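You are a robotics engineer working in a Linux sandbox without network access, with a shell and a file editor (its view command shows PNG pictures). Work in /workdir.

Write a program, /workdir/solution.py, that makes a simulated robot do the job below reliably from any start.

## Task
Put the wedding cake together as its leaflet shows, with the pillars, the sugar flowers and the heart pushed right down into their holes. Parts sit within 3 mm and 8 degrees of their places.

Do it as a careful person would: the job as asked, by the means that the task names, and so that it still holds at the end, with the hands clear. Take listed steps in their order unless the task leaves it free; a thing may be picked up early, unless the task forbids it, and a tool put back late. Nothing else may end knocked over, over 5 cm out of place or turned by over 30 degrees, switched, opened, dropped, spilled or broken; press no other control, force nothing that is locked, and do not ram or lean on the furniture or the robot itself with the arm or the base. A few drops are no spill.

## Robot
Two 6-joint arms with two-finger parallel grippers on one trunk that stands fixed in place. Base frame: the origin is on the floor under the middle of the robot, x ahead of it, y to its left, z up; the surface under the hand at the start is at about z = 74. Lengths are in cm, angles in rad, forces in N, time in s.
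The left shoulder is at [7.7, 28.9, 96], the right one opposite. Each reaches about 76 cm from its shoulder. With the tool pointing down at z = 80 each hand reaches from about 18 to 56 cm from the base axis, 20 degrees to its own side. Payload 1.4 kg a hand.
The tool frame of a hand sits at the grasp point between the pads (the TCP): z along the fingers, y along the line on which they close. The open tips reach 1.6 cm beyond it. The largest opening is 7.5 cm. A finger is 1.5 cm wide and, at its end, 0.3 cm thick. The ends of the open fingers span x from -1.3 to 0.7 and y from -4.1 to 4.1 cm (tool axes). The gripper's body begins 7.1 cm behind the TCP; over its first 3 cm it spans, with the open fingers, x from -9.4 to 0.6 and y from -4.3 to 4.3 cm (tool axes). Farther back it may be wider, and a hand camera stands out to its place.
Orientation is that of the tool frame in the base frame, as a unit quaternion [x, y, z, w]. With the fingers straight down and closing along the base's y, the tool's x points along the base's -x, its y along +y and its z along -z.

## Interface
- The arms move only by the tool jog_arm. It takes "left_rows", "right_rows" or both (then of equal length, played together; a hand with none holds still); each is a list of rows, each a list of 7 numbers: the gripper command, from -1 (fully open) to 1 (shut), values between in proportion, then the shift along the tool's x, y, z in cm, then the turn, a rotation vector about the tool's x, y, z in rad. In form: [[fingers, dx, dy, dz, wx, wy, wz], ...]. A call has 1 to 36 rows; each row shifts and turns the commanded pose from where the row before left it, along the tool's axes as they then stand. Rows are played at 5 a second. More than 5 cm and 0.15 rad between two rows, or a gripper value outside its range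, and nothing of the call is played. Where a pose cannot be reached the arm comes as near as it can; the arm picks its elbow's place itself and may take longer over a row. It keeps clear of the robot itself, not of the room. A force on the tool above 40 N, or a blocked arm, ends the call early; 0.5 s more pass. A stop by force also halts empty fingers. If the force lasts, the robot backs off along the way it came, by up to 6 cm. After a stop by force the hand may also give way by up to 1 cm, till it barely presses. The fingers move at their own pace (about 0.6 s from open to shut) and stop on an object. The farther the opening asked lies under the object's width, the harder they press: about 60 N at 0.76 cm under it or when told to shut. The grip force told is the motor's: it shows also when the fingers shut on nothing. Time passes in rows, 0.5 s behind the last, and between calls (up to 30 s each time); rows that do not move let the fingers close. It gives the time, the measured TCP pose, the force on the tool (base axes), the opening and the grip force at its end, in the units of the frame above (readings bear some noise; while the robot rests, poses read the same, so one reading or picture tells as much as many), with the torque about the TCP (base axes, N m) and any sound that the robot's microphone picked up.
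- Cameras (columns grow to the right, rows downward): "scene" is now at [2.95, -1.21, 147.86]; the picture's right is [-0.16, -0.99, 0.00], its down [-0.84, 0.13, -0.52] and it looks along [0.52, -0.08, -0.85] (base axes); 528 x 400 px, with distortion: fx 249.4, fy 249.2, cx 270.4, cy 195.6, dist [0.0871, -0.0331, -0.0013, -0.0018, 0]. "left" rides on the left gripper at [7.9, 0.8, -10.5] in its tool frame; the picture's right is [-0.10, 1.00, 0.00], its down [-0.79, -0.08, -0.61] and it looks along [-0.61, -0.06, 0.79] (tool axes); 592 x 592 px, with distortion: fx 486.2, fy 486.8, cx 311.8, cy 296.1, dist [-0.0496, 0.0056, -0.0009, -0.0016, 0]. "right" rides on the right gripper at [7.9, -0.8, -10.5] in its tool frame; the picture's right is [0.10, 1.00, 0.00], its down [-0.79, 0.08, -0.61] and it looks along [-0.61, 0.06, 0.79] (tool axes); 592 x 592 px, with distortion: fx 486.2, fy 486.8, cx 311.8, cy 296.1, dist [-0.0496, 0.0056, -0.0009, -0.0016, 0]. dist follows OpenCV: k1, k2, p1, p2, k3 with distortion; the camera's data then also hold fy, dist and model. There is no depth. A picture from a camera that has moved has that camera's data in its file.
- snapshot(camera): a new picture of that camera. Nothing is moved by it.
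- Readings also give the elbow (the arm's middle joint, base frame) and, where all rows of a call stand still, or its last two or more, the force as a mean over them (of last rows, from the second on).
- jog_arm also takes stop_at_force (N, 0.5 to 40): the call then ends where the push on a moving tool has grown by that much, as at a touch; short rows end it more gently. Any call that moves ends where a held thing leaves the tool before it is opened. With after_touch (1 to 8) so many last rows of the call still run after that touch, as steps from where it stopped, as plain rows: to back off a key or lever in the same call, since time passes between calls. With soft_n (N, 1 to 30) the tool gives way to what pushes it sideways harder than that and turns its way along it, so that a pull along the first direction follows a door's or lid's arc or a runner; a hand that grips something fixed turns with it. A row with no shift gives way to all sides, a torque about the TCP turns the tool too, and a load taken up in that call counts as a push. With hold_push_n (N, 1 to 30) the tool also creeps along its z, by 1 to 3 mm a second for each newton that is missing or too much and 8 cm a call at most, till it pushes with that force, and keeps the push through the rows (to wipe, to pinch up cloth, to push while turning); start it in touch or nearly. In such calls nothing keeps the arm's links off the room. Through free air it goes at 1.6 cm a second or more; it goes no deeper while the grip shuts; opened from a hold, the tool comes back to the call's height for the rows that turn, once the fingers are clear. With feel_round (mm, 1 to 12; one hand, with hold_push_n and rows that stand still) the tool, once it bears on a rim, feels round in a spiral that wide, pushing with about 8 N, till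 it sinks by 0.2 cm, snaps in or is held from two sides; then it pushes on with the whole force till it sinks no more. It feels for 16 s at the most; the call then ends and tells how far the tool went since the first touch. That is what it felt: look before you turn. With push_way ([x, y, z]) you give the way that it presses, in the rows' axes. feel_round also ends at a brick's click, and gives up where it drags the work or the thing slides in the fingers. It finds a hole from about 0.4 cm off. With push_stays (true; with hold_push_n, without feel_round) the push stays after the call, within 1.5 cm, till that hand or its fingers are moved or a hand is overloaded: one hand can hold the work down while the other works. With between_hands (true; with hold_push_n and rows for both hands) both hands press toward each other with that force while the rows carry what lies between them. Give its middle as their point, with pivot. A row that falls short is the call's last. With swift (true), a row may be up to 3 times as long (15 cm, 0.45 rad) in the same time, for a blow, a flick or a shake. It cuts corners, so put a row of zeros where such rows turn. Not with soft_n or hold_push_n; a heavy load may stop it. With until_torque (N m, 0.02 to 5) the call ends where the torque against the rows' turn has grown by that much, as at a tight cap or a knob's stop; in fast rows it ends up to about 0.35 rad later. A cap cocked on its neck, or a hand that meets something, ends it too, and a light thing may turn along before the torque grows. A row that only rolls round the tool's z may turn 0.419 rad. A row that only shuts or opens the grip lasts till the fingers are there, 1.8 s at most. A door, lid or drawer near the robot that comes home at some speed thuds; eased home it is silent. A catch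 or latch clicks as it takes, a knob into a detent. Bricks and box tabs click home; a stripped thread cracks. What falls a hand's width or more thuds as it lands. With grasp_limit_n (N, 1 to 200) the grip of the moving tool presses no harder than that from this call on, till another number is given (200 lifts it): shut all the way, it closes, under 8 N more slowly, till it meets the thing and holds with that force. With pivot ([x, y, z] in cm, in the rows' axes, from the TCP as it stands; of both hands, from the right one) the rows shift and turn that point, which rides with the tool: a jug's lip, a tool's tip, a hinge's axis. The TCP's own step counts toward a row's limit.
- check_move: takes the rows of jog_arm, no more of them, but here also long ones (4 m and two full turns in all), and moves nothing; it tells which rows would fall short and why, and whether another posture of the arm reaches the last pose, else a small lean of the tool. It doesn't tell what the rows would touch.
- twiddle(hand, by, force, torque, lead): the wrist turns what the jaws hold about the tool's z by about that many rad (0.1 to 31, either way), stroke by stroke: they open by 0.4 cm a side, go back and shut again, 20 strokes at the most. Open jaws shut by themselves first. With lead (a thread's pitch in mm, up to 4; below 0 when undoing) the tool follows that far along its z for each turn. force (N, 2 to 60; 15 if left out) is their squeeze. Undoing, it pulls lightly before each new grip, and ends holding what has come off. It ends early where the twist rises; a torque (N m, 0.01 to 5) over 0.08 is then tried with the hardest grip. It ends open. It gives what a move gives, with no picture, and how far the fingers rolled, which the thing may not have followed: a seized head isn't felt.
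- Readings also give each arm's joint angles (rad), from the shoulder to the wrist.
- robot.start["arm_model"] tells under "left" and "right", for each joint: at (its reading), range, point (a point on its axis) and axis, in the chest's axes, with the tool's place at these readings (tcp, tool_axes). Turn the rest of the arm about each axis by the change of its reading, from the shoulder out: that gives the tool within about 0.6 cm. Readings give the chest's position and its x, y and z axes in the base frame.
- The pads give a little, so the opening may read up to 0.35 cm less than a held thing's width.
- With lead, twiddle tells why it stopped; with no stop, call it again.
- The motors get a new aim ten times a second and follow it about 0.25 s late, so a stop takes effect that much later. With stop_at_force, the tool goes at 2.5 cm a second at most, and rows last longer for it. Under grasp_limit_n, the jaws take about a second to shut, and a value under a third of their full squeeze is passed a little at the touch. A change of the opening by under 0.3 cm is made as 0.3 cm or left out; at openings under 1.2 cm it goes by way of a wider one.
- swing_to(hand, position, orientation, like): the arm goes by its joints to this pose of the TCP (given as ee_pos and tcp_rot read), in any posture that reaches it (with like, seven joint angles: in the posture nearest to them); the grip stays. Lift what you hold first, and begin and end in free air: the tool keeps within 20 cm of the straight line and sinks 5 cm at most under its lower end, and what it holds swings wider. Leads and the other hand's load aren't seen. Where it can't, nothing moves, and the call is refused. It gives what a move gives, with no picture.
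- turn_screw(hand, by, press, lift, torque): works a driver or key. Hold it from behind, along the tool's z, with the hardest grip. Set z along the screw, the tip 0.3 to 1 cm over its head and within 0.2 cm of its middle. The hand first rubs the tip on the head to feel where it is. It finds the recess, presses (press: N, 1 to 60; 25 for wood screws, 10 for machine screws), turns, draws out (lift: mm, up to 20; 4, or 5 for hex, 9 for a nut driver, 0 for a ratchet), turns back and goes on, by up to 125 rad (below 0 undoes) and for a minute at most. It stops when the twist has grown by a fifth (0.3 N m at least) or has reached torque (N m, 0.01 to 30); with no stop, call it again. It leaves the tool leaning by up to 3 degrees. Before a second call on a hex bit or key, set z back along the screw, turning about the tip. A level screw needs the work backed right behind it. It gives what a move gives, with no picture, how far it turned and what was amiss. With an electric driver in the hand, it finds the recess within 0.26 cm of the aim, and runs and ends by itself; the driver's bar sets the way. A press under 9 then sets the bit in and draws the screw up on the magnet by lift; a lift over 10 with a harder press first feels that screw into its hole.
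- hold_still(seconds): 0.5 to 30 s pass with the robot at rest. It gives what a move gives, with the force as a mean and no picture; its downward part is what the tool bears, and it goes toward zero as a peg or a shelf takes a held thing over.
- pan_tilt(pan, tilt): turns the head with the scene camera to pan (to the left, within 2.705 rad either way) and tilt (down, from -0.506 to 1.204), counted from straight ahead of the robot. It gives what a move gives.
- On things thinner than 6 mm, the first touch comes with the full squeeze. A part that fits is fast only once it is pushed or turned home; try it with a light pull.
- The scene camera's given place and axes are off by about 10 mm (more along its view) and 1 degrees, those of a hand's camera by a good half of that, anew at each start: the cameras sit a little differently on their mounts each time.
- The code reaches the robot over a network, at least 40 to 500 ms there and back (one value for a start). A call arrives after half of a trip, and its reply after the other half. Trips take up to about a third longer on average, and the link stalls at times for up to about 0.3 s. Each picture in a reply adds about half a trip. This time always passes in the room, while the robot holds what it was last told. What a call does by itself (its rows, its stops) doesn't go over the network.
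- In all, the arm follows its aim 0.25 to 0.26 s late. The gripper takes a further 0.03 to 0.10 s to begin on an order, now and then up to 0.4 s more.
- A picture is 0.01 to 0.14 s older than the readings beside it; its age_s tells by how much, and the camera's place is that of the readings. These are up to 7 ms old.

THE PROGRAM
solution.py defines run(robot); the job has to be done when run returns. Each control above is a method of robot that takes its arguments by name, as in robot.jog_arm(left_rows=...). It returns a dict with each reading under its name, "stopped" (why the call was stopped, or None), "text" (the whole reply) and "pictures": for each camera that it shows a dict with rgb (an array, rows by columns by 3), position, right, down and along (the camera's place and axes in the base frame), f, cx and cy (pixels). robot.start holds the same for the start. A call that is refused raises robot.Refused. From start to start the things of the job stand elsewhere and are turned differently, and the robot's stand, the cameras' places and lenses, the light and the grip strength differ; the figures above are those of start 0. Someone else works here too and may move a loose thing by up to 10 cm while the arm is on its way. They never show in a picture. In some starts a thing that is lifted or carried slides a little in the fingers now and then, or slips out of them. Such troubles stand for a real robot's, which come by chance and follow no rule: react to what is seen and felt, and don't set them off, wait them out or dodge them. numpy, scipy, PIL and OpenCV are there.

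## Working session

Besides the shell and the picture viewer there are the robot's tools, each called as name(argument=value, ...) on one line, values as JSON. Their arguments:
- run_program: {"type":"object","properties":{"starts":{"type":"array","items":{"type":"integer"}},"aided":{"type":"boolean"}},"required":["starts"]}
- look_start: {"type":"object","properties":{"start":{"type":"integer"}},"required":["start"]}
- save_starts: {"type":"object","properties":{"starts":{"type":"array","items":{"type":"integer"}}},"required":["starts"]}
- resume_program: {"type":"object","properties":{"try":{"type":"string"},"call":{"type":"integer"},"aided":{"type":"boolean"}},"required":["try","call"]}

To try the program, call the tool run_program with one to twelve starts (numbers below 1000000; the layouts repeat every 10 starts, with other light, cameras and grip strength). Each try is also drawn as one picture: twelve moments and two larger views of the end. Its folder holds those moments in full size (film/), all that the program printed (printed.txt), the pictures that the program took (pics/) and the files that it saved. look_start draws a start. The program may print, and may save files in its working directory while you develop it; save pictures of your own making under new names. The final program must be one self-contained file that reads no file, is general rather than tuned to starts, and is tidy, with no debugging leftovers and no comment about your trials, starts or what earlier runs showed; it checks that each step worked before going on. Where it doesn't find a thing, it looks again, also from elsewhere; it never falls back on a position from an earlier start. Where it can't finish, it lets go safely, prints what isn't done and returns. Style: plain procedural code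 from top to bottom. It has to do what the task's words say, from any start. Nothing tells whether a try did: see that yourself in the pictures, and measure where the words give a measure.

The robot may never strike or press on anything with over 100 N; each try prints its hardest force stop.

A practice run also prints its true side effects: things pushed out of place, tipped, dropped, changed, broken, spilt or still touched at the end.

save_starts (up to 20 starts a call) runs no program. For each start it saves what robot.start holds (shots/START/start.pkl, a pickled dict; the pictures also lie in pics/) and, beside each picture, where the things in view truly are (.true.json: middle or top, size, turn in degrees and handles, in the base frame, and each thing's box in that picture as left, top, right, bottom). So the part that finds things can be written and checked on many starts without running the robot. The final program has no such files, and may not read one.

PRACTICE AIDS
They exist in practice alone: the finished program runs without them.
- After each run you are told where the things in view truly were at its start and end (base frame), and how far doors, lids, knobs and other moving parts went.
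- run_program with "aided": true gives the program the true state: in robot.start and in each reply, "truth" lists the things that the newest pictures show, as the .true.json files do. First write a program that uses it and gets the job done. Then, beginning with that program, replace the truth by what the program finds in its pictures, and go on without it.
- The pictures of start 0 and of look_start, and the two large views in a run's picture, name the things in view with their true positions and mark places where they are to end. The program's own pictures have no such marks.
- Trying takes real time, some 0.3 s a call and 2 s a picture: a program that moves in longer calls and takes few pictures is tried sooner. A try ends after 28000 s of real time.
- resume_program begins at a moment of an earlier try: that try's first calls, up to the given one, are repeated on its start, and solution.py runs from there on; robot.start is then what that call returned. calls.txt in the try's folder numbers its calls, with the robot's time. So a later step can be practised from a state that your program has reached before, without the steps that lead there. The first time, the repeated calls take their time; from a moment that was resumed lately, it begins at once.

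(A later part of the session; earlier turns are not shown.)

```bash
cd /workdir; cat dev/c5_grasp.py dev/c15_parts.py; cat dev/e35.py; cat mk
```

```text
# ---------------------------------------------------------------- choosing postures

SEAT_LEANS = np.radians(np.arange(10, 81, 10.0))
ANY_LEANS = np.radians(np.arange(-170, 181, 10.0))
LYING = 1.2  # the tilt of a flower that rests on its head and the end of its stem


def open_gap(thing):
    return np.clip(thing.widths[1] + 1.4, 2.4, 7.5)


def ease_of(q):
    """A preference for postures away from the joints' limits and from the stretched arm."""
    return np.minimum(joint_room(q), 0.3) + np.minimum(np.nan_to_num(q[..., 2]), 0.7) \
        - 0.1 * np.nan_to_num(np.abs(q[..., 4:])).sum(-1)


def rate(world, arm, pos, rot, steps, gripped=None, least=-0.1):
    """How good many tool poses are over steps of (rise, way back along the fingers, opening); -9 if they won't do."""
    room = np.full(len(pos), 9.0)
    for rise, back, gap in steps:
        live = room > least
        q = joints_for(arm, pos[live] + rise * UP - back * rot[live, :, 2], rot[live])
        room[live] = np.minimum(room[live], clearance(world, arm, q, gap, gripped))
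    return np.where(room > least, np.interp(room, (-1, 0, 0.6), (-3, 0, 1.2)) + ease_of(joints_for(arm, pos, rot)), -9)


def seat_scores(world, arm, seat, foot, rots):
    """How good these orientations of the tool are for putting a part, held with its foot there, into the seat."""
    depth, width = seat.travel, seat.kind.widths[1]
    steps = ((-depth, 0, width + 0.6), (-depth / 2, 0, width), (0, 0, width), (2.2, 0, width), (-depth, 3.5, width + 0.6))
    pos = seat.point - rots @ foot
    elbow_bend = np.nan_to_num(joints_for(arm, pos, rots)[:, 2], nan=1.0)
    return rate(world, arm, pos, rots, steps) - 2.5 * np.maximum(0.6 - elbow_bend, 0)


def seat_merits(world, seat):
    """For each hand, how good each lean on the part and each side to grip it from is for this seat."""
    kind, merits = seat.kind, {hand: [] for hand in HANDS}
    for lean in SEAT_LEANS:
        rots = leaning(world.cake[2] + kind.headings, lean)
        for hand, arm in world.arms.items():
            scores = seat_scores(world, arm, seat, PINCH - kind.grip * rots[0, 2], rots)
            merits[hand].append(np.tile(scores.reshape(kind.turns, -1).max(0), kind.turns) - 0.8 * abs(lean - kind.lean))
    return {hand: np.array(merit) for hand, merit in merits.items()}


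def grasp_scores(world, arm, thing, rots, least=-0.1):
    """How good these orientations of the tool are for gripping a part and lifting it."""
    gap, point = open_gap(thing), grip_point(thing)
    steps = ((0, 0, gap), (0, 2, gap), (0, 4.5, gap), (lift_for(world, thing), 0, thing.widths[1]))
    scores = rate(world, arm, point - rots @ PINCH, rots, steps, point, least) - np.abs(rots[:, 2, 1])
    if thing.kind is MIDDLE_TIER:  # it stands about square to the table and gives least when pinched on a diagonal
        scores += 3 * (scores > 0.5) * (1 - np.exp(-(rots[:, 0, 1] * rots[:, 1, 1] / 0.3) ** 2))
    for place, rot in arm.failed:
        scores -= 2.5 * np.exp(-(norm(place - point) / 3) ** 2 - (norm(rots[:, :, 2] - rot[:, 2]) / 0.5) ** 2)
    return scores


def grip_point(thing):
    """Where the part is pinched: on its axis, or just above it where the fingertips would meet the table."""
    point = thing.foot + thing.grip * thing.axis
    return point + np.clip(TABLE_Z + 0.85 - point[2], 0, 0.4) * UP


def lift_for(world, thing):
    """How far the thing has to be lifted to come clear of its holder."""
    return 1.5 + max(support_at(world, grip_point(thing) + UP) - thing.foot[2], 0)


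def best_grasp(world, thing, merits, leans=SEAT_LEANS):
    """The best way to grip the thing across its axis, given each hand's merit at each lean."""
    best = Record(score=-9.0, thing=thing)
    for hand, merit in merits.items():
        arm, useful = world.arms[hand], merit > -4
        if useful.any():
            rots = frame_of(thing) @ leaning(thing.kind.headings, leans[:, None])[useful]
            scores = grasp_scores(world, arm, thing, rots) + merit[useful]
            if scores.max() > best.score:
                best = Record(score=scores.max(), thing=thing, arm=arm, rot=rots[scores.argmax()],
                              grip=thing.grip, widths=thing.widths)
    return best


def grasp_to_lay_down(world, thing):
    """The best grip that only serves to lay the part down elsewhere."""
    slant = np.abs(ANY_LEANS - LYING * (thing.kind in FLOWERS) - 0.15)
    slant = np.minimum(slant, np.abs(ANY_LEANS + LYING - 0.15))
    merit = np.tile(3 - 1.5 * np.maximum(slant[:, None] - 0.65, 0), len(thing.kind.headings))
    return best_grasp(world, thing, dict.fromkeys(HANDS, merit), ANY_LEANS)


def grasp_in_corner(world, thing):
    """Such a grip for a part that is hemmed in: askew, by a flower's stem, or brushing what is beside it."""
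    best, kind = Record(score=-9.0, thing=thing), thing.kind
    across = frame_of(thing) @ leaning(HEADINGS, ANY_LEANS[:, None]).reshape(-1, 3, 3)
    ways = [(kind.grip, kind.widths, 0.0)] + [(kind.grip, kind.widths, 0.45), (1.0, (0.5, 0.6), 0.0)] * (kind in FLOWERS)
    for grip, widths, skew in ways:
        trial = Record(**dict(vars(thing), grip=grip, widths=widths))
        rots = across @ rotation(world.random.uniform(-1, 1, (len(across), 3)) * [skew, 0.1, skew])
        for arm in world.arms.values():
            scores = grasp_scores(world, arm, trial, rots, -0.6) + 2 - np.abs(rots[:, :, 1] @ thing.axis)
            if scores.max() > best.score:
                best = Record(score=scores.max(), thing=thing, arm=arm, rot=rots[scores.argmax()], grip=grip, widths=widths)
    return best


# ---------------------------------------------------------------- the parts

GREEN, BLUE, WHITE, WOOD, LEAF, YELLOW, PINK, RED, DARK = 2 ** np.arange(9)
PINCH = np.array([-0.15, 0.0, 1.0])  # the point between the pads at which parts are held


def ring(radius, degrees):
    return radius * np.column_stack([np.cos(np.radians(degrees)), np.sin(np.radians(degrees)), np.zeros(len(degrees))])


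def turned(*profile):
    """Points on a body of revolution, from its (height, radius) pairs."""
    return np.vstack([ring(radius, np.arange(0, 360, 22.5)) + height * UP for height, radius in profile])


STEM = ((0, 0.15), (0.12, 0.25), (1.4, 0.25))
BUD_HOLES = ring(4.5, [60, 300, 180]) + 6.7 * UP


def flower(name, count, colour, radius, height, grip):
    head = turned(*[(2.3 + (height - 2.3) * h, radius * r) for h, r in
                    ((0, 0.4), (0.18, 0.78), (0.42, 1), (0.68, 0.95), (0.88, 0.68), (1, 0.3))])
    return Record(name=name, count=count, shape=((0, 2.4, 0.25), (2.4, height, radius)), grip=grip,
                  widths=(1.3 * radius, 2 * radius), squeeze=40, lean=0.5, headings=HEADINGS, turns=36,
                  fallen=((-UP, 0.02),), weight=0, depth=2.4, edge=STEM, ribbon=None, holes=None, middle=(2.3 + height) / 2,
                  spot=(colour | LEAF, radius, (75.2, 76.2, 77.4, 78.2)),
                  looks=((colour, head), (WHITE, turned((0, 0.25), (2.0, 0.25))),
                         (LEAF, turned((2.15, 0.3), (2.45, 0.55 * radius)))))


# shape: cylinders (from, to, radius) above the foot. grip: the height at which it is gripped.
# fallen: an axis that it may have when it has fallen over, and how unlikely that is.
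# widths: the least and most that it measures there. lean, headings: how the hand best leans on it, from which sides.
# turns: in how many turns about its axis it looks the same. depth: how far it goes into or over its place.
# edge: the profile (height, radius) of its lower end. ribbon: the same of a tier's ribbon's upper edge.
# holes: the places and the width of the holes in its top.
# spot: the colour, radius and levels at which its `middle` is searched. looks: convex pieces and their colours.
LARGE_ROSE = flower("large rose", 1, RED, 2.05, 5.4, 3.9)
ROSE = flower("rose", 6, PINK, 1.35, 4.4, 3.55)
BUD = flower("rosebud", 3, YELLOW, 1.15, 4.1, 3.45)
HEART_EDGE = ((0.3, 2.4), (1.75, 3.85), (2.05, 4.55), (1.75, 5.3), (1.0, 5.55))
HEART = Record(name="heart", count=1, shape=((0, 2.6, 0.3), (2.6, 5.6, 2.1)), grip=4.6,
               widths=(0.7, 4.1), squeeze=30, lean=0.55, headings=HEADINGS[::9], turns=2,
               fallen=((AHEAD, 0.2),), weight=0, depth=1.6, edge=STEM, ribbon=None, holes=None,
               middle=4.2, spot=(YELLOW, 1.2, (74.8, 79.8)),
               looks=((YELLOW, np.array([(x, side * y, z) for y, z in HEART_EDGE for x in (-0.35, 0.35) for side in (-1, 1)])),
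                      (YELLOW, turned((1.6, 0.55), (2.5, 0.55)))))
PILLAR = Record(name="pillar", count=3, shape=((0, 12.5, 0.8),), grip=9.0,
                widths=(1.3, 1.6), squeeze=40, lean=0.3, headings=HEADINGS, turns=36,
                fallen=((AHEAD, 0.1),), weight=0, depth=7.0, edge=((0, 0.52), (0.6, 0.8), (3.5, 0.8)), ribbon=None,
                holes=([12.5 * UP], 1.05), middle=8.0, spot=(WHITE, 0.8, (74.8, 82.5)), looks=((WHITE, turned((3.0, 0.8), (12.5, 0.8))),))
COLLAR = Record(name="collar", count=3, shape=((0, 1.6, 1.35),), grip=1.1,
                widths=(2.2, 2.7), squeeze=40, lean=0.4, headings=HEADINGS, turns=36,
                fallen=(), weight=0, depth=5.5, edge=((0, 1.35), (1.6, 1.35)), ribbon=None, holes=None,
                middle=0.8, spot=(YELLOW, 1.45, (75.0,)),
                looks=((YELLOW, turned((0, 1.35), (1.6, 1.35))), (~YELLOW, turned((0.9, 0.55)))))
MIDDLE_TIER = Record(name="middle tier", count=1,
                     shape=((0, 1.0, 5.0), (1.0, 1.4, 6.9), (1.4, 6.7, 6.1), (6.7, 9.5, 0.6)), grip=7.9,
                     widths=(0.9, 1.2), squeeze=7.9, lean=0.6, headings=HEADINGS[3::6], turns=3,
                     fallen=(), weight=4.0, depth=1.0, edge=((1.0, 6.9), (1.4, 6.9)), ribbon=(2.95, 6.0),
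                     holes=(BUD_HOLES, 0.6), middle=4.0, spot=(WHITE | PINK, 6.8, (78.0,)),
                     looks=((WHITE | PINK, turned((1.0, 6.9), (1.4, 6.9), (6.3, 6.1), (6.7, 5.7))),))
TOP_TIER = Record(name="top tier", count=1, shape=((0, 5.2, 2.85),), grip=3.9,
                  widths=(4.3, 5.5), squeeze=4, lean=0.5, headings=HEADINGS, turns=36,
                  fallen=(), weight=0.75, depth=2.8, edge=((0, 2.9), (0.3, 2.95)), ribbon=(1.5, 2.75),
                  holes=([5.2 * UP], 0.6), middle=2.6, spot=(WHITE | PINK, 3.0, (76.6,)),
                  looks=((WHITE | PINK, turned((0.1, 2.95), (4.9, 2.75), (5.2, 2.45))),))
FLOWERS = (LARGE_ROSE, ROSE, BUD)
TIERS = (MIDDLE_TIER, TOP_TIER)  # these are soft, and narrower along the closing line while they are gripped
KINDS = (*TIERS, PILLAR, HEART, COLLAR, *FLOWERS)


def make_thing(kind, foot, axis=UP, yaw=0.0):
    return Record(kind=kind, foot=np.array(foot, float), axis=unit(axis), yaw=yaw, grip=kind.grip, widths=kind.widths,
                  squash=np.eye(3), seated=False, quality=0.0)


def middle_of(thing):
    return thing.foot + thing.kind.middle * thing.axis


def tipped_to(axis):
    """The least rotation that takes the vertical to this axis."""
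    hinge = np.array([-axis[1], axis[0], 0.0])
    return rotation((unit(hinge) if norm(hinge) > 1e-6 else np.array([1.0, 0, 0])) * np.arctan2(norm(hinge), axis[2]))


def frame_of(thing):
    return tipped_to(thing.axis) @ turn(2, thing.yaw)


def held(arm):
    """The arm's load, which is known in the tool frame, as a thing in the base frame."""
    frame = arm.rot @ arm.load.frame
    spoke = frame[:, 0] @ tipped_to(frame[:, 2])
    thing = make_thing(arm.load.kind, arm.pos + arm.rot @ arm.load.foot, frame[:, 2], np.arctan2(spoke[1], spoke[0]))
    if thing.kind in TIERS:
        thing.squash -= np.clip(1 - (arm.gap + 0.03) / thing.kind.widths[1], 0, 0.25) * np.outer(arm.rot[:, 1], arm.rot[:, 1])
    return thing
def run(robot):
    steps(fresh(robot), range(19))
#!/bin/bash
cd /workdir; cat dev/c1_kin.py dev/c15_parts.py $(python3 -c "import glob;print(*sorted(glob.glob('dev/c[2-9]*_*.py'),key=lambda f:f.replace('_','!')))") dev/x_dev.py "$@" dev/z_end.py > /workdir/solution.py; python3 -m py_compile solution.py; rm -f v/a.png
```

```bash
cd /workdir; cat dev/x_dev.py dev/z_end.py; cat dev/c4_plan.py; cat dev/e_tier.py dev/e50.py
```

```text
import pickle, time, io
DEV = Record(log=[], f=None, truth=None, off=np.zeros(3), n=0, keep=True, glides=[], nudges=[])
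def say(*a):
    if DEV.f is None: DEV.f = open('log.txt', 'w')
    def fmt(x):
        if isinstance(x, float): return '%.2f' % x
        if isinstance(x, np.ndarray): return '[' + ' '.join(('%.2f' % v).replace('0.', '.', int(abs(v) < .995)) for v in x.ravel()) + ']'
        if isinstance(x, (tuple, list)): return '(' + ' '.join(map(fmt, x)) + ')'
        if isinstance(x, dict): return ' '.join('%s:%s' % (k, fmt(v)) for k, v in x.items())
        return str(x)
    print(*map(fmt, a), file=DEV.f, flush=True)
NAMES = {'middle tier': 'middle cake tier', 'top tier': 'top cake tier', 'pillar': 'cake pillar', 'collar': 'pillar collar', 'rose': 'sugar rose', 'large rose': 'large sugar rose', 'rosebud': 'sugar rosebud', 'heart': 'heart topper'}
def dev_thing(t): return t and (t.kind.name, t.foot.copy(), t.axis.copy(), float(t.yaw), float(t.quality))
def dev_truth(world, thing):
    if not thing or not DEV.truth: return ''
    c = thing.foot + thing.axis * thing.kind.shape[-1][1] / 2
    L = [t for t in DEV.truth if t['name'] == NAMES[thing.kind.name]]
    if not L: return 'T?'
    t = min(L, key=lambda t: norm(np.array(t['centre']) + DEV.off - c))
    return ('T', np.array(t['centre']) + DEV.off - c, 'tilt', t.get('tilt', 0), 'yaw', t.get('yaw'))
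def keep(view, tag=None, **kw):
    d = {k: v for k, v in vars(view).items() if k not in ('arm', 'rgb', 'colours')}
    if DEV.keep: pickle.dump(dict(d, hand=view.arm.name if view.arm else None, errors=view.arm.errors if view.arm else None, table=getattr(view.arm, 'table_colour', None), tag=tag, step=DEV.n, truth=DEV.truth, off=DEV.off, png=cv2.imencode('.jpg', view.rgb[..., ::-1], [1, 97, cv2.IMWRITE_JPEG_SAMPLING_FACTOR, cv2.IMWRITE_JPEG_SAMPLING_FACTOR_444])[1], **kw), open('log.pkl', 'ab'))
    return view
def note(reply):
    return [x for x in reply['text'].split('\n') if not x.startswith(('left_', 'right_', 'chest', 'head pan', 'time_s', 'stops so far', 'left joints', 'right joints')) and x.strip()]
class Spy:
    def __init__(s, robot): s.r, s.start, s.Refused, s.calls = robot, robot.start, robot.Refused, 0
    def __getattr__(s, name):
        def call(**k):
            if s.calls > getattr(DEV, 'budget', 2600): raise RuntimeError('BUDGET')
            r = getattr(s.r, name)(**k); s.calls += 1; DEV.truth = r.get('truth') or DEV.truth
            if name != 'snapshot' and (r['stopped'] or note(r)): say('!!', name, r['time_s'], str(r['stopped'])[:90], str(note(r))[:170])
            return r
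        return call
class Pk(pickle.Pickler):
    def persistent_id(s, o): return o.name if any(o is k for k in KINDS) else None
class Un(pickle.Unpickler):
    def persistent_load(s, n): return next(k for k in KINDS if k.name == n)
def checkpoint(world, n):
    d = {k: v for k, v in vars(world).items() if k not in ('robot', 'reply')}
    pickle.dump((DEV.glides, DEV.nudges), open('glides.pkl', 'wb'))
    Pk(open('w%s.pkl' % n, 'wb')).dump((d, DEV.off)); say('=== CHECKPOINT', n, 'call', world.robot.calls, 't', world.reply['time_s'], 'cpu', time.process_time())
def resume(robot, run, n, call=0):
    d, DEV.off = Un(open('/workdir/runs/%s/w%s.pkl' % (run, n), 'rb')).load(); w = Record(robot=Spy(robot), **d); w.robot.calls = call
    for a in w.arms.values():
        if a.trail.ndim == 2: a.trail, a.droop = a.trail.mean(0), (a.trail[1] - a.trail[0]) / 2; a.stiction = a.trail * 1.1
    for t in w.things: t.squash = np.eye(3); t.grip, t.widths = t.kind.grip, t.kind.widths; t.seated = getattr(t, 'seated', None) or bool(getattr(t, 'seat', None))
    take_readings(w, robot.start); blind(w); w.seats = seats_of(w); upgrade(w); return w
def upgrade(w):
    for k, v in dict(refuted=[], slips=0).items(): vars(w).setdefault(k, v)
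    for a in w.arms.values(): vars(a).setdefault('failed', []); vars(a).setdefault('give', np.array([1, 1.1, 1, 1.2, 1.2, 1]))
    return w
def blind(w):
    if 'truth' in w.robot.start and not getattr(w, 'blind', 0): w.blind = 1; w.robot.pan_tilt(pan=2.6, tilt=-.5); w.robot.snapshot(camera='scene')
def fresh(robot):
    w = Record(robot=Spy(robot), arms={h: make_arm(robot.start, h) for h in HANDS}, things=[], fixtures={}, refuted=[], slips=0, random=np.random.default_rng(0))
    take_readings(w, robot.start); say('ready', get_ready(w), w.cake, w.reply['time_s'])
    c = [t for t in DEV.truth or [] if t['name'] == 'bottom cake tier']
    if c: DEV.off = np.array([*(w.cake[:2] - c[0]['centre'][:2]), 0])
    blind(w); survey(w)
    for t in w.things: say('  found', dev_thing(t))
    w.seats = seats_of(w); return w
def steps(w, which):
    for n in which:
        DEV.n = n; checkpoint(w, n); ok = place(w, n); say('RESULT', n, w.seats[n].kind.name, ok)
        if not ok: return
    checkpoint(w, n + 1)
    for a in w.arms.values(): a.grip = -1.; park(w, a)
def restart(robot, prefix, n):
    """the checkpoint of the run with this prefix on the same layout, for a fresh start"""
    import glob
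    T = {t['name']: t['centre'] for t in robot.start['truth']}; best = None
    for d in glob.glob('/workdir/runs/%s*/w%s.pkl' % (prefix, n)):
        w = Un(open(d, 'rb')).load()[0]
        m = norm(w['cake'][:2] - T['bottom cake tier'][:2]) + sum(min(norm(t.foot[:2] - T[NAMES[k.name]][:2]) for t in w['things'] if t.kind is k) for k in TIERS if NAMES[k.name] in T and any(t.kind is k for t in w['things']))
        if best is None or m < best[0]: best = m, d
    d, DEV.off = Un(open(best[1], 'rb')).load(); w = Record(robot=Spy(robot), **d); say('restart', best)
    for a in w.arms.values(): a.load, a.weight, a.grip = None, 0., -1.
    take_readings(w, robot.start); blind(w); upgrade(w)
    for a in w.arms.values(): take_over(w, a)
    for a in w.arms.values(): park(w, a)
    w.seats = seats_of(w); return w
_run = run
def run(robot):
    import traceback
    try: _run(robot)
    except Exception: say('CRASH', traceback.format_exc()[-900:]); print('CRASH')


# ---------------------------------------------------------------- keeping clear

# A finger as rows of balls: z, radius and the x of each ball.
FINGER = ((1.3, 0.3, (-0.85, -0.3, 0.3)), (0.5, 0.35, (-1.3, -0.5, 0.3)), (-0.5, 0.45, (-1.9, -0.85, 0.25)),
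          (-1.8, 0.6, (-2.8, -1.35, 0.15)), (-3.3, 0.8, (-3.95, -1.95, 0.0)), (-5.0, 0.95, (-5.8, -2.9, 0.0)),
          (-5.7, 1.0, (-7.3,)), (-6.3, 1.1, (-8.6, -4.4, -2.0, 0.0)))
PALM = [(x, y, -8.7, 1.9) for x in (-7.8, -5.3, -2.8, -0.3) for y in (-4.3, -1.5, 1.5, 4.3)]
MOTOR = [(-4.4, 0, -12, 3.4), (-4.4, 0, -15.5, 3.6), (-4.4, 0, -19, 3.6)]
BRACKET = [(x, 0, -12, 1.3) for x in (0.5, 3.0, 5.5)]
BODY = [(-6, 0, 0, 20, 46, 2.5, 91.5), (6, 30, 0, 0, 0, 6.5, 102), (6, -30, 0, 0, 0, 6.5, 102)]


def hand_balls(arm, gap):
    """Balls (x, y, z, radius) that cover a hand, in its tool frame."""
    fingers = [(x, side * (gap / 2 + r), z, r) for z, r, xs in FINGER for x in xs for side in (-1, 1)]
    return np.array(fingers + PALM + MOTOR + BRACKET + [(8.6, 0.8 * arm.side, -11.4, 2.2)])


def arm_balls(arm, q, gap):
    """Middles (..., n, 3) and radii of the balls that cover the whole arm at joint angles q."""
    pos, rot = true_pose(arm, q)
    hand = hand_balls(arm, gap)
    joints = chain(arm, q + arm.zero)[2]
    links = [joints[..., i, :] * (1 - s) + joints[..., i + 1, :] * s
             for i, shares in ((3, (0.5, 1.0)), (2, (0.2, 0.4, 0.6, 0.8, 1.0)), (1, (0.3, 0.55, 0.8, 1.0)))
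             for s in shares]
    middles = np.concatenate([pos[..., None, :] + hand[:, :3] @ np.swapaxes(rot, -1, -2), np.stack(links, -2)], -2)
    return middles, np.concatenate([hand[:, 3], np.full(len(links), 4.8)])


def distance_to(solids, points, flat=0.0):
    """From points (or level discs of radius `flat`) to the nearest solid.

    A solid stands on the table: x, y, yaw, half length, half width, rounding and top.
    """
    nearest = points[..., 2] - TABLE_Z
    for x, y, yaw, length, width, rounding, top in solids:
        dx, dy, c, s = points[..., 0] - x, points[..., 1] - y, np.cos(yaw), np.sin(yaw)
        along, across = np.abs(c * dx + s * dy) - length, np.abs(c * dy - s * dx) - width
        beside = np.hypot(np.maximum(along, 0), np.maximum(across, 0)) - rounding - flat \
            + np.minimum(np.maximum(along, across), 0)
        above = points[..., 2] - top
        nearest = np.minimum(nearest, np.where((beside > 0) & (above > 0), np.hypot(beside, above), np.maximum(beside, above)))
    return nearest


def between_arms(first, second):
    """The gap between sets of balls: the first (..., n, 3), the second (m, 3)."""
    (a, a_radii), (b, b_radii) = first, second
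    squares = (a * a).sum(-1)[..., None] + (b * b).sum(-1) - 2 * a @ b.T
    return (np.sqrt(np.maximum(squares, 0)) - a_radii[:, None] - b_radii).min((-1, -2))


def solids_of(world, things, gripped=None):
    """The fixtures and these things as solids, but for the piece that is to be gripped at this point."""
    solids = BODY + [solid for fixture in world.fixtures.values() for solid in fixture]
    for thing in things:
        upright, lying = abs(thing.axis[2]), norm(thing.axis[:2])
        for low, high, radius in thing.kind.shape:
            middle, half = thing.foot + thing.axis * (low + high) / 2, (high - low) / 2
            if gripped is None or norm(gripped - middle) > half or norm(np.cross(gripped - middle, thing.axis)) > 0.41:
                solids.append((*middle[:2], np.arctan2(thing.axis[1], thing.axis[0]), half * lying, radius * (1 - upright),
                               radius * upright, middle[2] + half * upright + radius * lying))
    return solids


def clearance(world, arm, q, gap=None, gripped=None):
    """The room around the arm and its load at joint angles q (..., 6); -9 out of reach.

    With a `gap` the room is that for working with the fingers so far apart: the load and the other arm
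    don't count, and the room round the hand's body counts less.
    """
    room = np.full(q.shape[:-1], -9.0)
    good = (joint_room(q) > 0.04) & (np.nan_to_num(q[..., 2]) > 0.2)
    if good.any():
        other = other_arm(world, arm)
        solids = solids_of(world, world.things + ([held(other)] if other.load else []), gripped)
        middles, radii = arm_balls(arm, q[good], gap or max(arm.gap, 3.75 * (1 - arm.grip)))
        free = distance_to(solids, middles[:, :-4]) - radii[:-4]
        free = np.where(gap and radii[:-4] > 1.2, np.minimum(free - 0.3, 0.4 * free), free).min(-1)
        if arm.load and not gap:
            pos, rot = true_pose(arm, q[good])
            for low, high, radius in arm.load.kind.shape:
                ball = min(radius, (high - low) / 2)
                heights = np.linspace(low + ball, high - ball, int((high - low) / 1.6) + 1)[:, None]
                points = pos[:, None] + (arm.load.foot + heights * arm.load.frame[:, 2]) @ np.swapaxes(rot, -1, -2)
                free = np.minimum(free, distance_to(solids, points, radius - ball).min(-1) - ball)
        if not gap:
            free = np.minimum(free, between_arms((middles, radii), arm_balls(other, other.q, other.gap)) - 3.0)
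        room[good] = free
    return room


def other_arm(world, arm):
    return world.arms[HANDS[arm.name == "left"]]


def find_route(world, arm, goal, margin=3.0):
    """Joint angles that lead to the goal with room to spare, a heavy load upright; None if there are none."""
    ends = np.array([arm.q, goal])
    (pos, rot), end_room = chain(arm, ends)[:2], clearance(world, arm, ends)
    stops = ends[:, None] + np.zeros((2, 400, 6))
    spread = np.linspace(0, 1, 400)[:, None]
    for end in (0, 1):
        shift = world.random.uniform([-22, -14, 0], [6, 14, 22], (400, 3)) * spread ** 0.7
        shift += (pos[1 - end] - pos[end]) * world.random.uniform(0, 0.4, (400, 1)) * spread
        tip = turn(1, world.random.uniform(-0.9, 0.2, 400) * spread[:, 0] * (arm.weight == 0))
        stops[end] = nominal_joints(arm, pos[end] + shift, rot[end] @ tip)
    corners = np.stack([arm.q + 0 * stops[0], *stops, goal + 0 * stops[0]], 1)
    corners[0, 1:3] = ends
    corners = corners[(joint_room(corners[:, 1:3]).min(1) > 0) | (np.arange(400) == 0)]
    if arm.weight:
        ways = straight_way(arm, corners[:, :-1], corners[:, 1:], 12).reshape(len(corners), -1, 6)
    else:
        ways = np.linspace(corners[:, :-1], corners[:, 1:], 12, axis=2).reshape(len(corners), -1, 6)
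    ways = ways[joint_room(ways[:, 1:]).min(1) > 0.0]
    best, route = -0.9 * margin, None
    for way in ways[np.argsort(effort(arm, ways).sum(1))]:
        way = np.vstack([arm.q, spaced(arm, arm.q, way[1:], 0.45)]) if effort(arm, way).max() > 0.45 else way
        points = chain(arm, way)[0]
        wanted = np.minimum(margin, (np.maximum(end_room, -1) - 0.3 + 0.3 * norm(points[:, None] - pos)).min(1))
        room = clearance(world, arm, way[2:])
        spare = np.where(room < np.minimum(wanted[2:], 0.8), -9, room - wanted[2:]).min()
        if spare > best:
            best, route = spare, way
        if spare > -0.3:
            break
    return route


def back_off(world, arm):
    """Leave a tight place, the fingers as they are, on the straight way that gains room soonest."""
    wanted, arm.grip = arm.grip, max(arm.grip, 1 - arm.gap / 3.75)
    ways = unit(world.random.normal(size=(200, 3)) + UP - arm.rot[:, 2])
    q = joints_for(arm, arm.pos + ways[:, None] * np.arange(1.0, 7)[:, None], arm.rot)
    way = q[np.minimum(clearance(world, arm, q), [0.6, 1, 2, 3, 3, 3]).sum(1).argmax()]
    say('  back off', arm.name, float(clearance(world, arm, arm.q)), clearance(world, arm, way))  #D
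    if joint_room(way).min() > 0:
        glide(world, arm, way, 0.3)
    arm.grip = wanted


def travel(world, arm, goal):
    """Go to the joint angles around whatever is in the way. Tells whether the arm got there."""
    if not joint_room(goal) > 0:
        return False
    cramped = clearance(world, arm, arm.q) < 0.8
    route = None if cramped and not arm.load else find_route(world, arm, goal)
    if route is None and cramped:
        back_off(world, arm)
        route = find_route(world, arm, goal)
    return route is not None and glide(world, arm, route, 0.5 if arm.weight else 0.9)


def park(world, arm):
    goal = np.array([0.75 * arm.side, -0.3, 1.6, 1.4, 0, 0])
    return norm(arm.q - goal) < 0.1 or travel(world, arm, goal)


def travel_to_best(world, arm, postures, scores):
    """Go to the best of the postures to which there is a way. Gives its number, or None."""
    scores = np.array(scores, float)
    for _ in range(4):
        if not len(scores) or scores.max() < -8:
            break
        best = scores.argmax()
        if travel(world, arm, postures[best]):
            return best
        scores[norm(postures - postures[best]) < 0.25] = -9
    return None


def viewpoints(world, arm, target, near, far, rows=(-0.35, -0.2), count=9000):
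    """Postures that put the target in the picture, clear of the fingers, with their lines of sight and distances."""
    random = world.random.uniform
    facing = np.arctan2(*(target - arm.base)[1::-1])
    rots = leaning(facing + random(-2.4, 2.4, count), random(-0.5, 1.6, count), random(-1.8, 1.8, count))
    rays = apply(rots @ arm.cam_rot, unit(random([-0.1, rows[0], 1], [0.1, rows[1], 1], (count, 3))))
    distances = random(near, far, count)
    q = joints_for(arm, target - rays * distances[:, None] - rots @ arm.cam_pos, rots)
    good = np.flatnonzero((joint_room(q) > 0.08) & (rays[:, 2] < 0))[:1500]
    good = good[clearance(world, arm, q[good]) > 1.8]
    return q[good], rays[good], distances[good]


def open_view(world, arm, target, rays, without=None):
    """How widely the lines of sight to the target pass everything else, the other arm too."""
    back = np.array([1.0, 1.6, 2.3, 3, 4, 5, 6, 7, 8.5, 10, 12, 14, 17, 20])
    points = target - rays[:, None] * back[:, None]
    other = other_arm(world, arm)
    middles, radii = arm_balls(other, other.q, other.gap)
    solids = solids_of(world, [thing for thing in world.things if thing is not without])
    return np.minimum(distance_to(solids, points), (norm(points[:, :, None] - middles) - radii).min(-1)).min(-1)
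def to_dowel(w):
    thing = loose(w, MIDDLE_TIER)[0]; merits = seat_merits(w, w.seats[13])
    for _ in range(4):
        arm = plan_fetch(w, [thing], merits).arm; seen = inspect(w, arm, thing)
        if not seen: find_again(w, MIDDLE_TIER, middle_of(thing)); thing = loose(w, MIDDLE_TIER)[0]; continue
        thing = seen; plan = plan_fetch(w, [thing], merits); rot = plan.rot; arm = plan.arm; park(w, other_arm(w, arm))
        arm.grip = 1 - 2.6 / 3.75; travel(w, arm, joints_for(arm, grip_point(thing) - rot @ PINCH - 4.5 * rot[:, 2], rot))
        if match(look(w, arm), thing, 1.0)[1] > .25: break
    for back in (2., 0.):
        s = tier_shift(look(w, arm), thing)
        if s is not None: thing.foot = thing.foot + s
        slide(w, arm, grip_point(thing) - rot @ PINCH - back * rot[:, 2], rot, .25)
    nudge(w, arm, PINCH, grip_point(thing), .1, .15, 3)
    return arm, thing, rot
def spacing(w, arm, t):
    v = look(w, arm); H = t.foot + BUD_HOLES @ frame_of(t).T; H = H[np.argsort(norm(H - v.pos))[:2]]
    got = [find_hole(v, h, .6, 1.2) for h in H]
    return np.nan if any(g is None for g in got) else float(norm(got[0] - got[1]) / 7.794)
def run(robot):
    w = restart(robot, '047', 13); arm, thing, rot = to_dowel(w)
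    gf = lambda: '%.2f/%.1f' % (arm.gap, arm.squeeze)
    def tz():
        look(w, arm); t = [t for t in DEV.truth if 'middle' in t['name']]
        return (t[0]['centre'][2] - arm.pos[2], t[0].get('tilt', 0), t[0]['yaw']) if t else (np.nan,) * 3
    say('closing', np.degrees(np.arctan2(rot[1, 1], rot[0, 1])), 'rel', (np.degrees(np.arctan2(rot[1, 1], rot[0, 1])) - tz()[2]) % 180, arm.name, 'lean', np.arccos(-rot[2, 2]))
    s0 = spacing(w, arm, thing); dent = 0; home = arm.pos.copy(); lifts = 0
    for i, (L, a) in enumerate([(7.9, 5.5), (7.9, 3.1), (7.9, 4.6)] * 4 + [(4, 3.1), (3, 3.0), (5, 2.9)]):
        set_opening(w, arm, a, grasp_limit_n=200); wait(w, .5); g = arm.gap
        set_opening(w, arm, 0, grasp_limit_n=L); r = [gf()]; F = [0, arm.squeeze]
        if arm.gap > max(1.055, .92 + arm.squeeze / 79): r.append('WIDE')
        else:
          while len(F) < 4 or max(F[-2:]) > 13:
            if arm.squeeze > 13 and (arm.gap < 0.9 or F[-2] > 13): r.append('BAD'); break
            wait(w, .5); F.append(arm.squeeze); r.append(gf())
          if 'BAD' not in r and (np.mean(F[-2:]) < 4.3 and lifts < 2 or L < 7):
            lifts += 1; z0 = tz()[0]; arm.weight = 4.; slide(w, arm, home + 2.2 * UP, rot, .25); z1 = tz()[0]
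            slide(w, arm, home + 2.2 * UP + 2 * rot[:, 1], rot, .4); wait(w, 20); slide(w, arm, home + 2.2 * UP, rot, .4); z2, tilt, _ = tz()
            r.append('LIFT %.2f %.2f tilt %s %s' % (z1 - z0, z2 - z0, tilt, gf()))
            slide(w, arm, home + .1 * UP, rot, .2); arm.weight = 0; set_opening(w, arm, 2.6, grasp_limit_n=200)
            slide(w, arm, home - 2 * rot[:, 2], rot, .25); s = tier_shift(look(w, arm), thing); thing.foot = thing.foot + s
            slide(w, arm, grip_point(thing) - rot @ PINCH, rot, .25); nudge(w, arm, PINCH, grip_point(thing), .1, .15, 3); home = arm.pos.copy()
        if max(F) > 19 or arm.gap < .93:
            set_opening(w, arm, 2.6); wait(w, 2); dent = 1 - spacing(w, arm, thing) / s0; r.append('dent %.0f' % (100 * dent))
        say('L', L, '%.1f' % g, *r)
        if not dent < .06: break
    arm.grip = 1 - 2.8 / 3.75; slide(w, arm, arm.pos - 5 * rot[:, 2], rot, .3)
```

```bash
cd /workdir; cat dev/c2_move.py; cat dev/sm; dev/sm 066
```

```text
# ---------------------------------------------------------------- moving and looking

def take_readings(world, reply):
    world.reply = reply
    for arm in world.arms.values():
        q = nominal_joints(arm, np.array(reply[arm.name + "_ee_pos"]),
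                           Rotation.from_quat(reply[arm.name + "_tcp_rot"]).as_matrix(), np.inf)
        if arm.q is not None:
            arm.heading = np.where(np.abs(q - arm.q) > 0.004, np.sign(q - arm.q), arm.heading)
        arm.q = q
        arm.pos, arm.rot = true_pose(arm, q, arm.heading)
        arm.gap, arm.squeeze = reply[arm.name + "_finger_gap"], reply[arm.name + "_grip_force"]
        arm.force = np.array(reply[arm.name + "_force"])


def rows_through(arm, aims, grip):
    """Rows for jog_arm that lead the commanded pose through these joint angles."""
    pos, rot = chain(arm, np.vstack([arm.aim, aims]))[:2]
    back = rot[:-1].transpose(0, 2, 1)
    steps = np.hstack([apply(back, np.diff(pos, axis=0)), rotvec(back @ rot[1:])])
    return [[float(grip), *map(float, step)] for step in steps]


def effort(arm, way):
    """The length of each step of a way through joint angles, in rows at full speed."""
    pos, rot = chain(arm, way)[:2]
    turns = np.arccos(np.clip(((rot[..., :-1, :, :] * rot[..., 1:, :, :]).sum((-1, -2)) - 1) / 2, -1, 1))
    return np.maximum(norm(np.diff(pos, axis=-2)) / 4.8, turns / 0.145)


def spaced(arm, start, aims, longest=1.0):
    """The way from `start` through the joint angles, cut into steps of at most so many rows.

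    Poses for which the arm is too short are left out.
    """
    out = []
    for aim in (aim for aim in aims if np.isfinite(aim).all()):
        count = int(8 * effort(arm, np.linspace(start, aim, 9)).max() / longest) + 1
        out.extend(np.linspace(start, aim, count + 1)[1:])
        start = aim
    return np.reshape(out, (-1, 6))


def take_over(world, arm):
    """Make the arm's present pose its commanded one, which is unknown at first and after a stop, and drifts over time."""
    arm.aim = arm.q
    pos, rot = chain(arm, arm.q)[:2]
    try:
        take_readings(world, world.robot.swing_to(hand=arm.name, position=pos.tolist(),
                                                  orientation=Rotation.from_matrix(rot).as_quat().tolist()))
    except world.robot.Refused as e:  #D
        say('!! swing refused', str(e)[:150])  #D
    except world.robot.Refused:
        pass


def sagging(arm, q):
    """How far the load's weight is expected to pull each joint away from its command."""
    pos, _, points, axes = chain(arm, np.array(q))
    return weight_torque(points, axes, pos, arm.weight) / STIFFNESS


def learn_give(arm, goal):
    """Take in how far the loaded arm hangs from the joint angles that it was to reach."""
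    sag = sagging(arm, goal)
    arm.give = np.clip(arm.give + 0.5 * (arm.q - goal) * sag / (sag ** 2 + 0.02 ** 2), 0.9, 2)


def play(world, arm, aims, **options):
    """Command the joint angles, one in each row. Tells whether all of them were played."""
    aims = aims - arm.droop - arm.give * sagging(arm, aims)
    aims = spaced(arm, arm.aim, np.clip(aims, JOINT_LOW + 0.005, JOINT_HIGH - 0.005))
    for first in range(0, len(aims), 36):
        part = aims[first:first + 36]
        try:
            take_readings(world, world.robot.jog_arm(**{arm.name + "_rows": rows_through(arm, part, arm.grip)}, **options))
            stopped = world.reply["stopped"] or "out of reach" in world.reply["text"]
        except world.robot.Refused as e:  #D
            say('!! jog refused', str(e)[:150]); stopped = True  #D
        except world.robot.Refused:
            stopped = True
        if stopped:
            take_over(world, arm)
            return False
        arm.aim = part[-1]
    return True


def strain(arm, q):
    """Each joint's friction at joint angles q, as a share of its usual one: the shoulder's grows with its load."""
    return np.where(np.arange(6) == 1, (np.abs(gravity_torque(arm, q)) + 2) / 10, 1)


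def glide(world, arm, aims, speed=0.85, touching=False):
    """Ease through the joint angles, leading each joint by its friction, which is learned in free air."""
    way = np.vstack([arm.q, spaced(arm, arm.q, aims, 0.25)])
    gone = np.concatenate([[0], np.cumsum(effort(arm, way) + 1e-6)])
    count = np.ceil(gone[-1] / speed + 2.2)
    row = np.arange(count)
    pace = np.minimum(1, np.minimum((row + 0.6) / 2.2, (count - row - 0.4) / 3))
    q = np.column_stack([np.interp(np.cumsum(pace) / pace.sum() * gone[-1], gone, joint) for joint in way.T])
    turning = np.clip(np.diff(np.vstack([arm.q, q]), axis=0) / pace[:, None] / 0.003, -1, 1)
    led = q + turning * arm.trail * strain(arm, q)
    if not play(world, arm, np.vstack([led, led[-1], led[-1], q[-1]])):
        return False
    DEV.glides.append((arm.name, speed, count, q[-1], q[-1] - way[0], turning[-1], q[-1] - arm.q, arm.trail, bool(arm.load), arm.droop))  #D
    if not touching:
        learn_give(arm, q[-1])
        last_way = np.trunc(turning[-3:].mean(0))
        short = np.clip(q[-1] - arm.q, -0.01, 0.01) * last_way
        arm.trail = np.clip(arm.trail + 0.12 * short, 0.3 * FRICTION, 2.2 * FRICTION)
        arm.droop = np.clip(arm.droop - 0.1 * short * last_way, -1.2 * FRICTION, 1.2 * FRICTION)
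    return True


def straight_way(arm, start, goal, count):
    """Joint angles (..., count, 6) on which the tool goes straight from one posture to another."""
    (p, r), (p_goal, r_goal) = chain(arm, start)[:2], chain(arm, goal)[:2]
    share = np.linspace(0, 1, count)[:, None]
    turns = rotvec(np.nan_to_num(np.swapaxes(r, -1, -2) @ r_goal).reshape(-1, 3, 3)).reshape(p.shape)
    steps = rotation((turns[..., None, :] * share).reshape(-1, 3)).reshape(p.shape[:-1] + (count, 3, 3))
    return nominal_joints(arm, p[..., None, :] + (p_goal - p)[..., None, :] * share, r[..., None, :, :] @ steps)


def slide(world, arm, pos, rot, speed=0.5, touching=False):
    """Go straight to a pose, or as far toward it as the arm reaches."""
    goal = joints_for(arm, pos, rot)
    if joint_room(goal) < 0:
        share = np.linspace(0, 1, 12)[:, None]
        way = joints_for(arm, arm.pos + share * (pos - arm.pos), rot)
        goal = np.vstack([arm.q, way[joint_room(way) > 0]])[-1]
    way = straight_way(arm, arm.q, goal, 7)[1:]
    return glide(world, arm, np.vstack([way[joint_room(way) > 0], goal]), speed, touching)


def levers(arm, point):
    """How far a point of the tool goes for a turn of each joint, (3, 6)."""
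    pos, rot, points, axes = chain(arm, arm.q + arm.zero)
    return np.cross(axes, pos + rot @ point - points).T


def nudge(world, arm, point, target, within=0.06, height_within=0.2, tries=6):
    """Bring a point of the tool right to a target by short pulses that overcome the joints' stiction."""
    worst = norm(target - arm.pos - arm.rot @ point) + 0.35
    for attempt in range(tries + 1):
        miss = target - arm.pos - arm.rot @ point
        if attempt == tries or norm(miss) > worst or norm(miss[:2]) < within and abs(miss[2]) < height_within:
            return miss
        lever, start, wanted = levers(arm, point), arm.q, np.zeros(6)
        if abs(miss[2]) > height_within:
            wanted[[1, 3, 4]] = np.linalg.solve(lever[:, [1, 3, 4]], miss)
        else:
            wanted[[3, 4]] = np.linalg.solve(lever[:2, [3, 4]], miss[:2])
        wanted = np.clip(wanted, -0.06, 0.06) * (np.abs(wanted) * norm(lever.T) > within / 2)
        far, way = np.abs(wanted) > 0.012, np.sign(wanted)
        lead = way * arm.stiction * strain(arm, start)
        play(world, arm, [start + lead + wanted * np.where(far, 1.2, 2.2), start + wanted + 0.8 * far * lead, start + wanted])
        DEV.nudges.append((arm.name, start, wanted, arm.q - start, arm.stiction, arm.trail, arm.droop, arm.weight, DEV.n))  #D
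        learn_give(arm, start + wanted)
        short = np.clip(way * (wanted - (arm.q - start)), -0.004, 0.004)
        arm.stiction = np.clip(arm.stiction + 0.7 * short, 0.5 * FRICTION, 2.2 * FRICTION)


def set_opening(world, arm, gap, **options):
    arm.grip = float(np.clip(1 - gap / 3.75, -1, 1))
    take_readings(world, world.robot.jog_arm(**{arm.name + "_rows": [[arm.grip, 0, 0, 0, 0, 0, 0]]}, **options))


def wait(world, seconds):
    take_readings(world, world.robot.hold_still(seconds=seconds))


def look(world, arm=None):
    """A new picture from this arm's camera, or from the head's, with the camera's corrected pose."""
    name = arm.name if arm else "scene"
    shot = world.robot.snapshot(camera=name)["pictures"][name]
    view = Record(arm=arm, rgb=np.asarray(shot["rgb"]), colours=None, dist=np.array(shot.get("dist", np.zeros(5)), float),
                  matrix=np.array([[shot["f"], 0, shot["cx"]], [0, shot.get("fy", shot["f"]), shot["cy"]], [0, 0, 1]]),
                  pos=np.array(shot["position"], float), rot=np.column_stack([shot["right"], shot["down"], shot["along"]]))
    if arm:
        rot = view.rot @ arm.mount_rot.T
        view.q = nominal_joints(arm, view.pos - rot @ arm.mount_pos, rot, np.inf)
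        view.heading, view.gap = arm.heading, arm.gap
        place_view(view)
    return view


def place_view(view):
    view.tool_pos, view.tool_rot = true_pose(view.arm, view.q, view.heading)
    view.pos = view.tool_pos + view.tool_rot @ view.arm.cam_pos
    view.rot = view.tool_rot @ view.arm.cam_rot


def project(view, points):
    """Pixels of base-frame points (..., 3)."""
    local = (np.asarray(points, float) - view.pos) @ view.rot
    depth = np.maximum(local[..., 2], 0.5)
    x, y = np.clip(local[..., 0] / depth, -1.6, 1.6), np.clip(local[..., 1] / depth, -1.6, 1.6)
    k1, k2, p1, p2, k3 = view.dist
    r2 = x * x + y * y
    gain = 1 + r2 * (k1 + r2 * (k2 + r2 * k3))
    u = x * gain + 2 * p1 * x * y + p2 * (r2 + 2 * x * x)
    v = y * gain + p1 * (r2 + 2 * y * y) + 2 * p2 * x * y
    return np.stack([view.matrix[0, 0] * u + view.matrix[0, 2], view.matrix[1, 1] * v + view.matrix[1, 2]], -1)


def straighten(view, pixels):
    """Pixels as points (x, y, 1) in the camera's frame."""
    flat = cv2.undistortPoints(np.asarray(pixels, float).reshape(-1, 1, 2), view.matrix, view.dist)
    return np.hstack([flat[:, 0], np.ones((len(flat), 1))])


def on_level(view, pixels, z):
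    """Where the rays through these pixels meet the level plane at height z."""
    rays = straighten(view, pixels) @ view.rot.T
    return view.pos + rays * (z - view.pos[2]) / np.minimum(rays[:, 2:], -1e-3)
#!/usr/bin/env python3
# one line per start: for each step the number of fetch inspections / tries and trouble marks
import sys,glob,re
for d in sorted(glob.glob('/workdir/runs/%s*'%sys.argv[1])):
    try: L=open(d+'/log.txt').read().split('\n')
    except Exception: continue
    out=[]; cur=''
    for l in L:
        s=l.strip()
        if s.startswith('=== CHECKPOINT'): out.append(cur); cur=s.split()[2]+':'
        for k,c in (('inspect','i'),('lay down','L'),('NO LAY','N'),('FIND AGAIN','F'),('TAKE BACK','B'),('PUT FAILED','P'),('no route','R'),('!!','!'),('CRASH','CRASH'),('lifted','g')):
            if s.startswith(k): cur+=c
        if s.startswith('TRY'): cur+='+' if ' IN ' in s else '-'
        if s.startswith('RESULT') and s.endswith('False'): cur+='=FAIL'
    out.append(cur)
    print(d.split('/')[-1],' '.join(o for o in out if not o.endswith(':ig+')), '| last', [l for l in L if 'CHECKPOINT' in l][-1:][0][15:] if any('CHECKPOINT' in l for l in L) else '')
066_start80  0:igLig+ 8:igLig+ 9:iigLig+ 10:igLig+ 11:igLig+ 12:iigLig+ 14:ig-+ 15:iFigLig+ 16:igLig-+ 17:igLigLig+ 19: | last 19 call 1277 t 2677.30 cpu 162.74
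066_start81  0:igLig+ 9:igLig!!+ 10:iFigLig+ 11:igLig+ 12:igLig+ 19: | last 19 call 1032 t 1894.10 cpu 131.26
066_start82  4:ig---+ 10:igLig+ 11:igLig+ 12:igLig+ 15:iigigLig+ 17:iiiiiiiiii=FAIL | last 17 call 1047 t 2106.30 cpu 134.58
066_start83  1:iig+ 6:ig-+ 12:igLig-+ 19: | last 19 call 1000 t 1728.70 cpu 112.06
066_start85  0:igLig+ 10:igLig+ 11:igLig+ 12:igLig+ 16:i!gig+ 19: | last 19 call 1120 t 2487.60 cpu 163.19
066_start86  11:igLig+ 13:ig+Bg+Bg+ 19: | last 19 call 1142 t 1981.50 cpu 111.58
066_start87  1:iFiiig+ 3:FiFiig+ 12:iigLig+ 15:igLig+ 16:igLig+ 19: | last 19 call 1287 t 2293.60 cpu 156.56
066_start88  14:ig-+ 19: | last 19 call 953 t 1764.20 cpu 108.79
066_start89  9:iig+ 11:igLig+ 12:igLig+ 16:iFig+ 17:igLig+ 19: | last 19 call 1037 t 1902.40 cpu 121.54
066_start94  4:ig---PLFig-+ 9:igPLFig+ 11:iigLig+ 12:igLigLig+ 13:ig+BgPFFiFiFFiFiFFiFFiFFiFFiFiFiF=FAIL | last 13 call 928 t 1622.50 cpu 104.57
```

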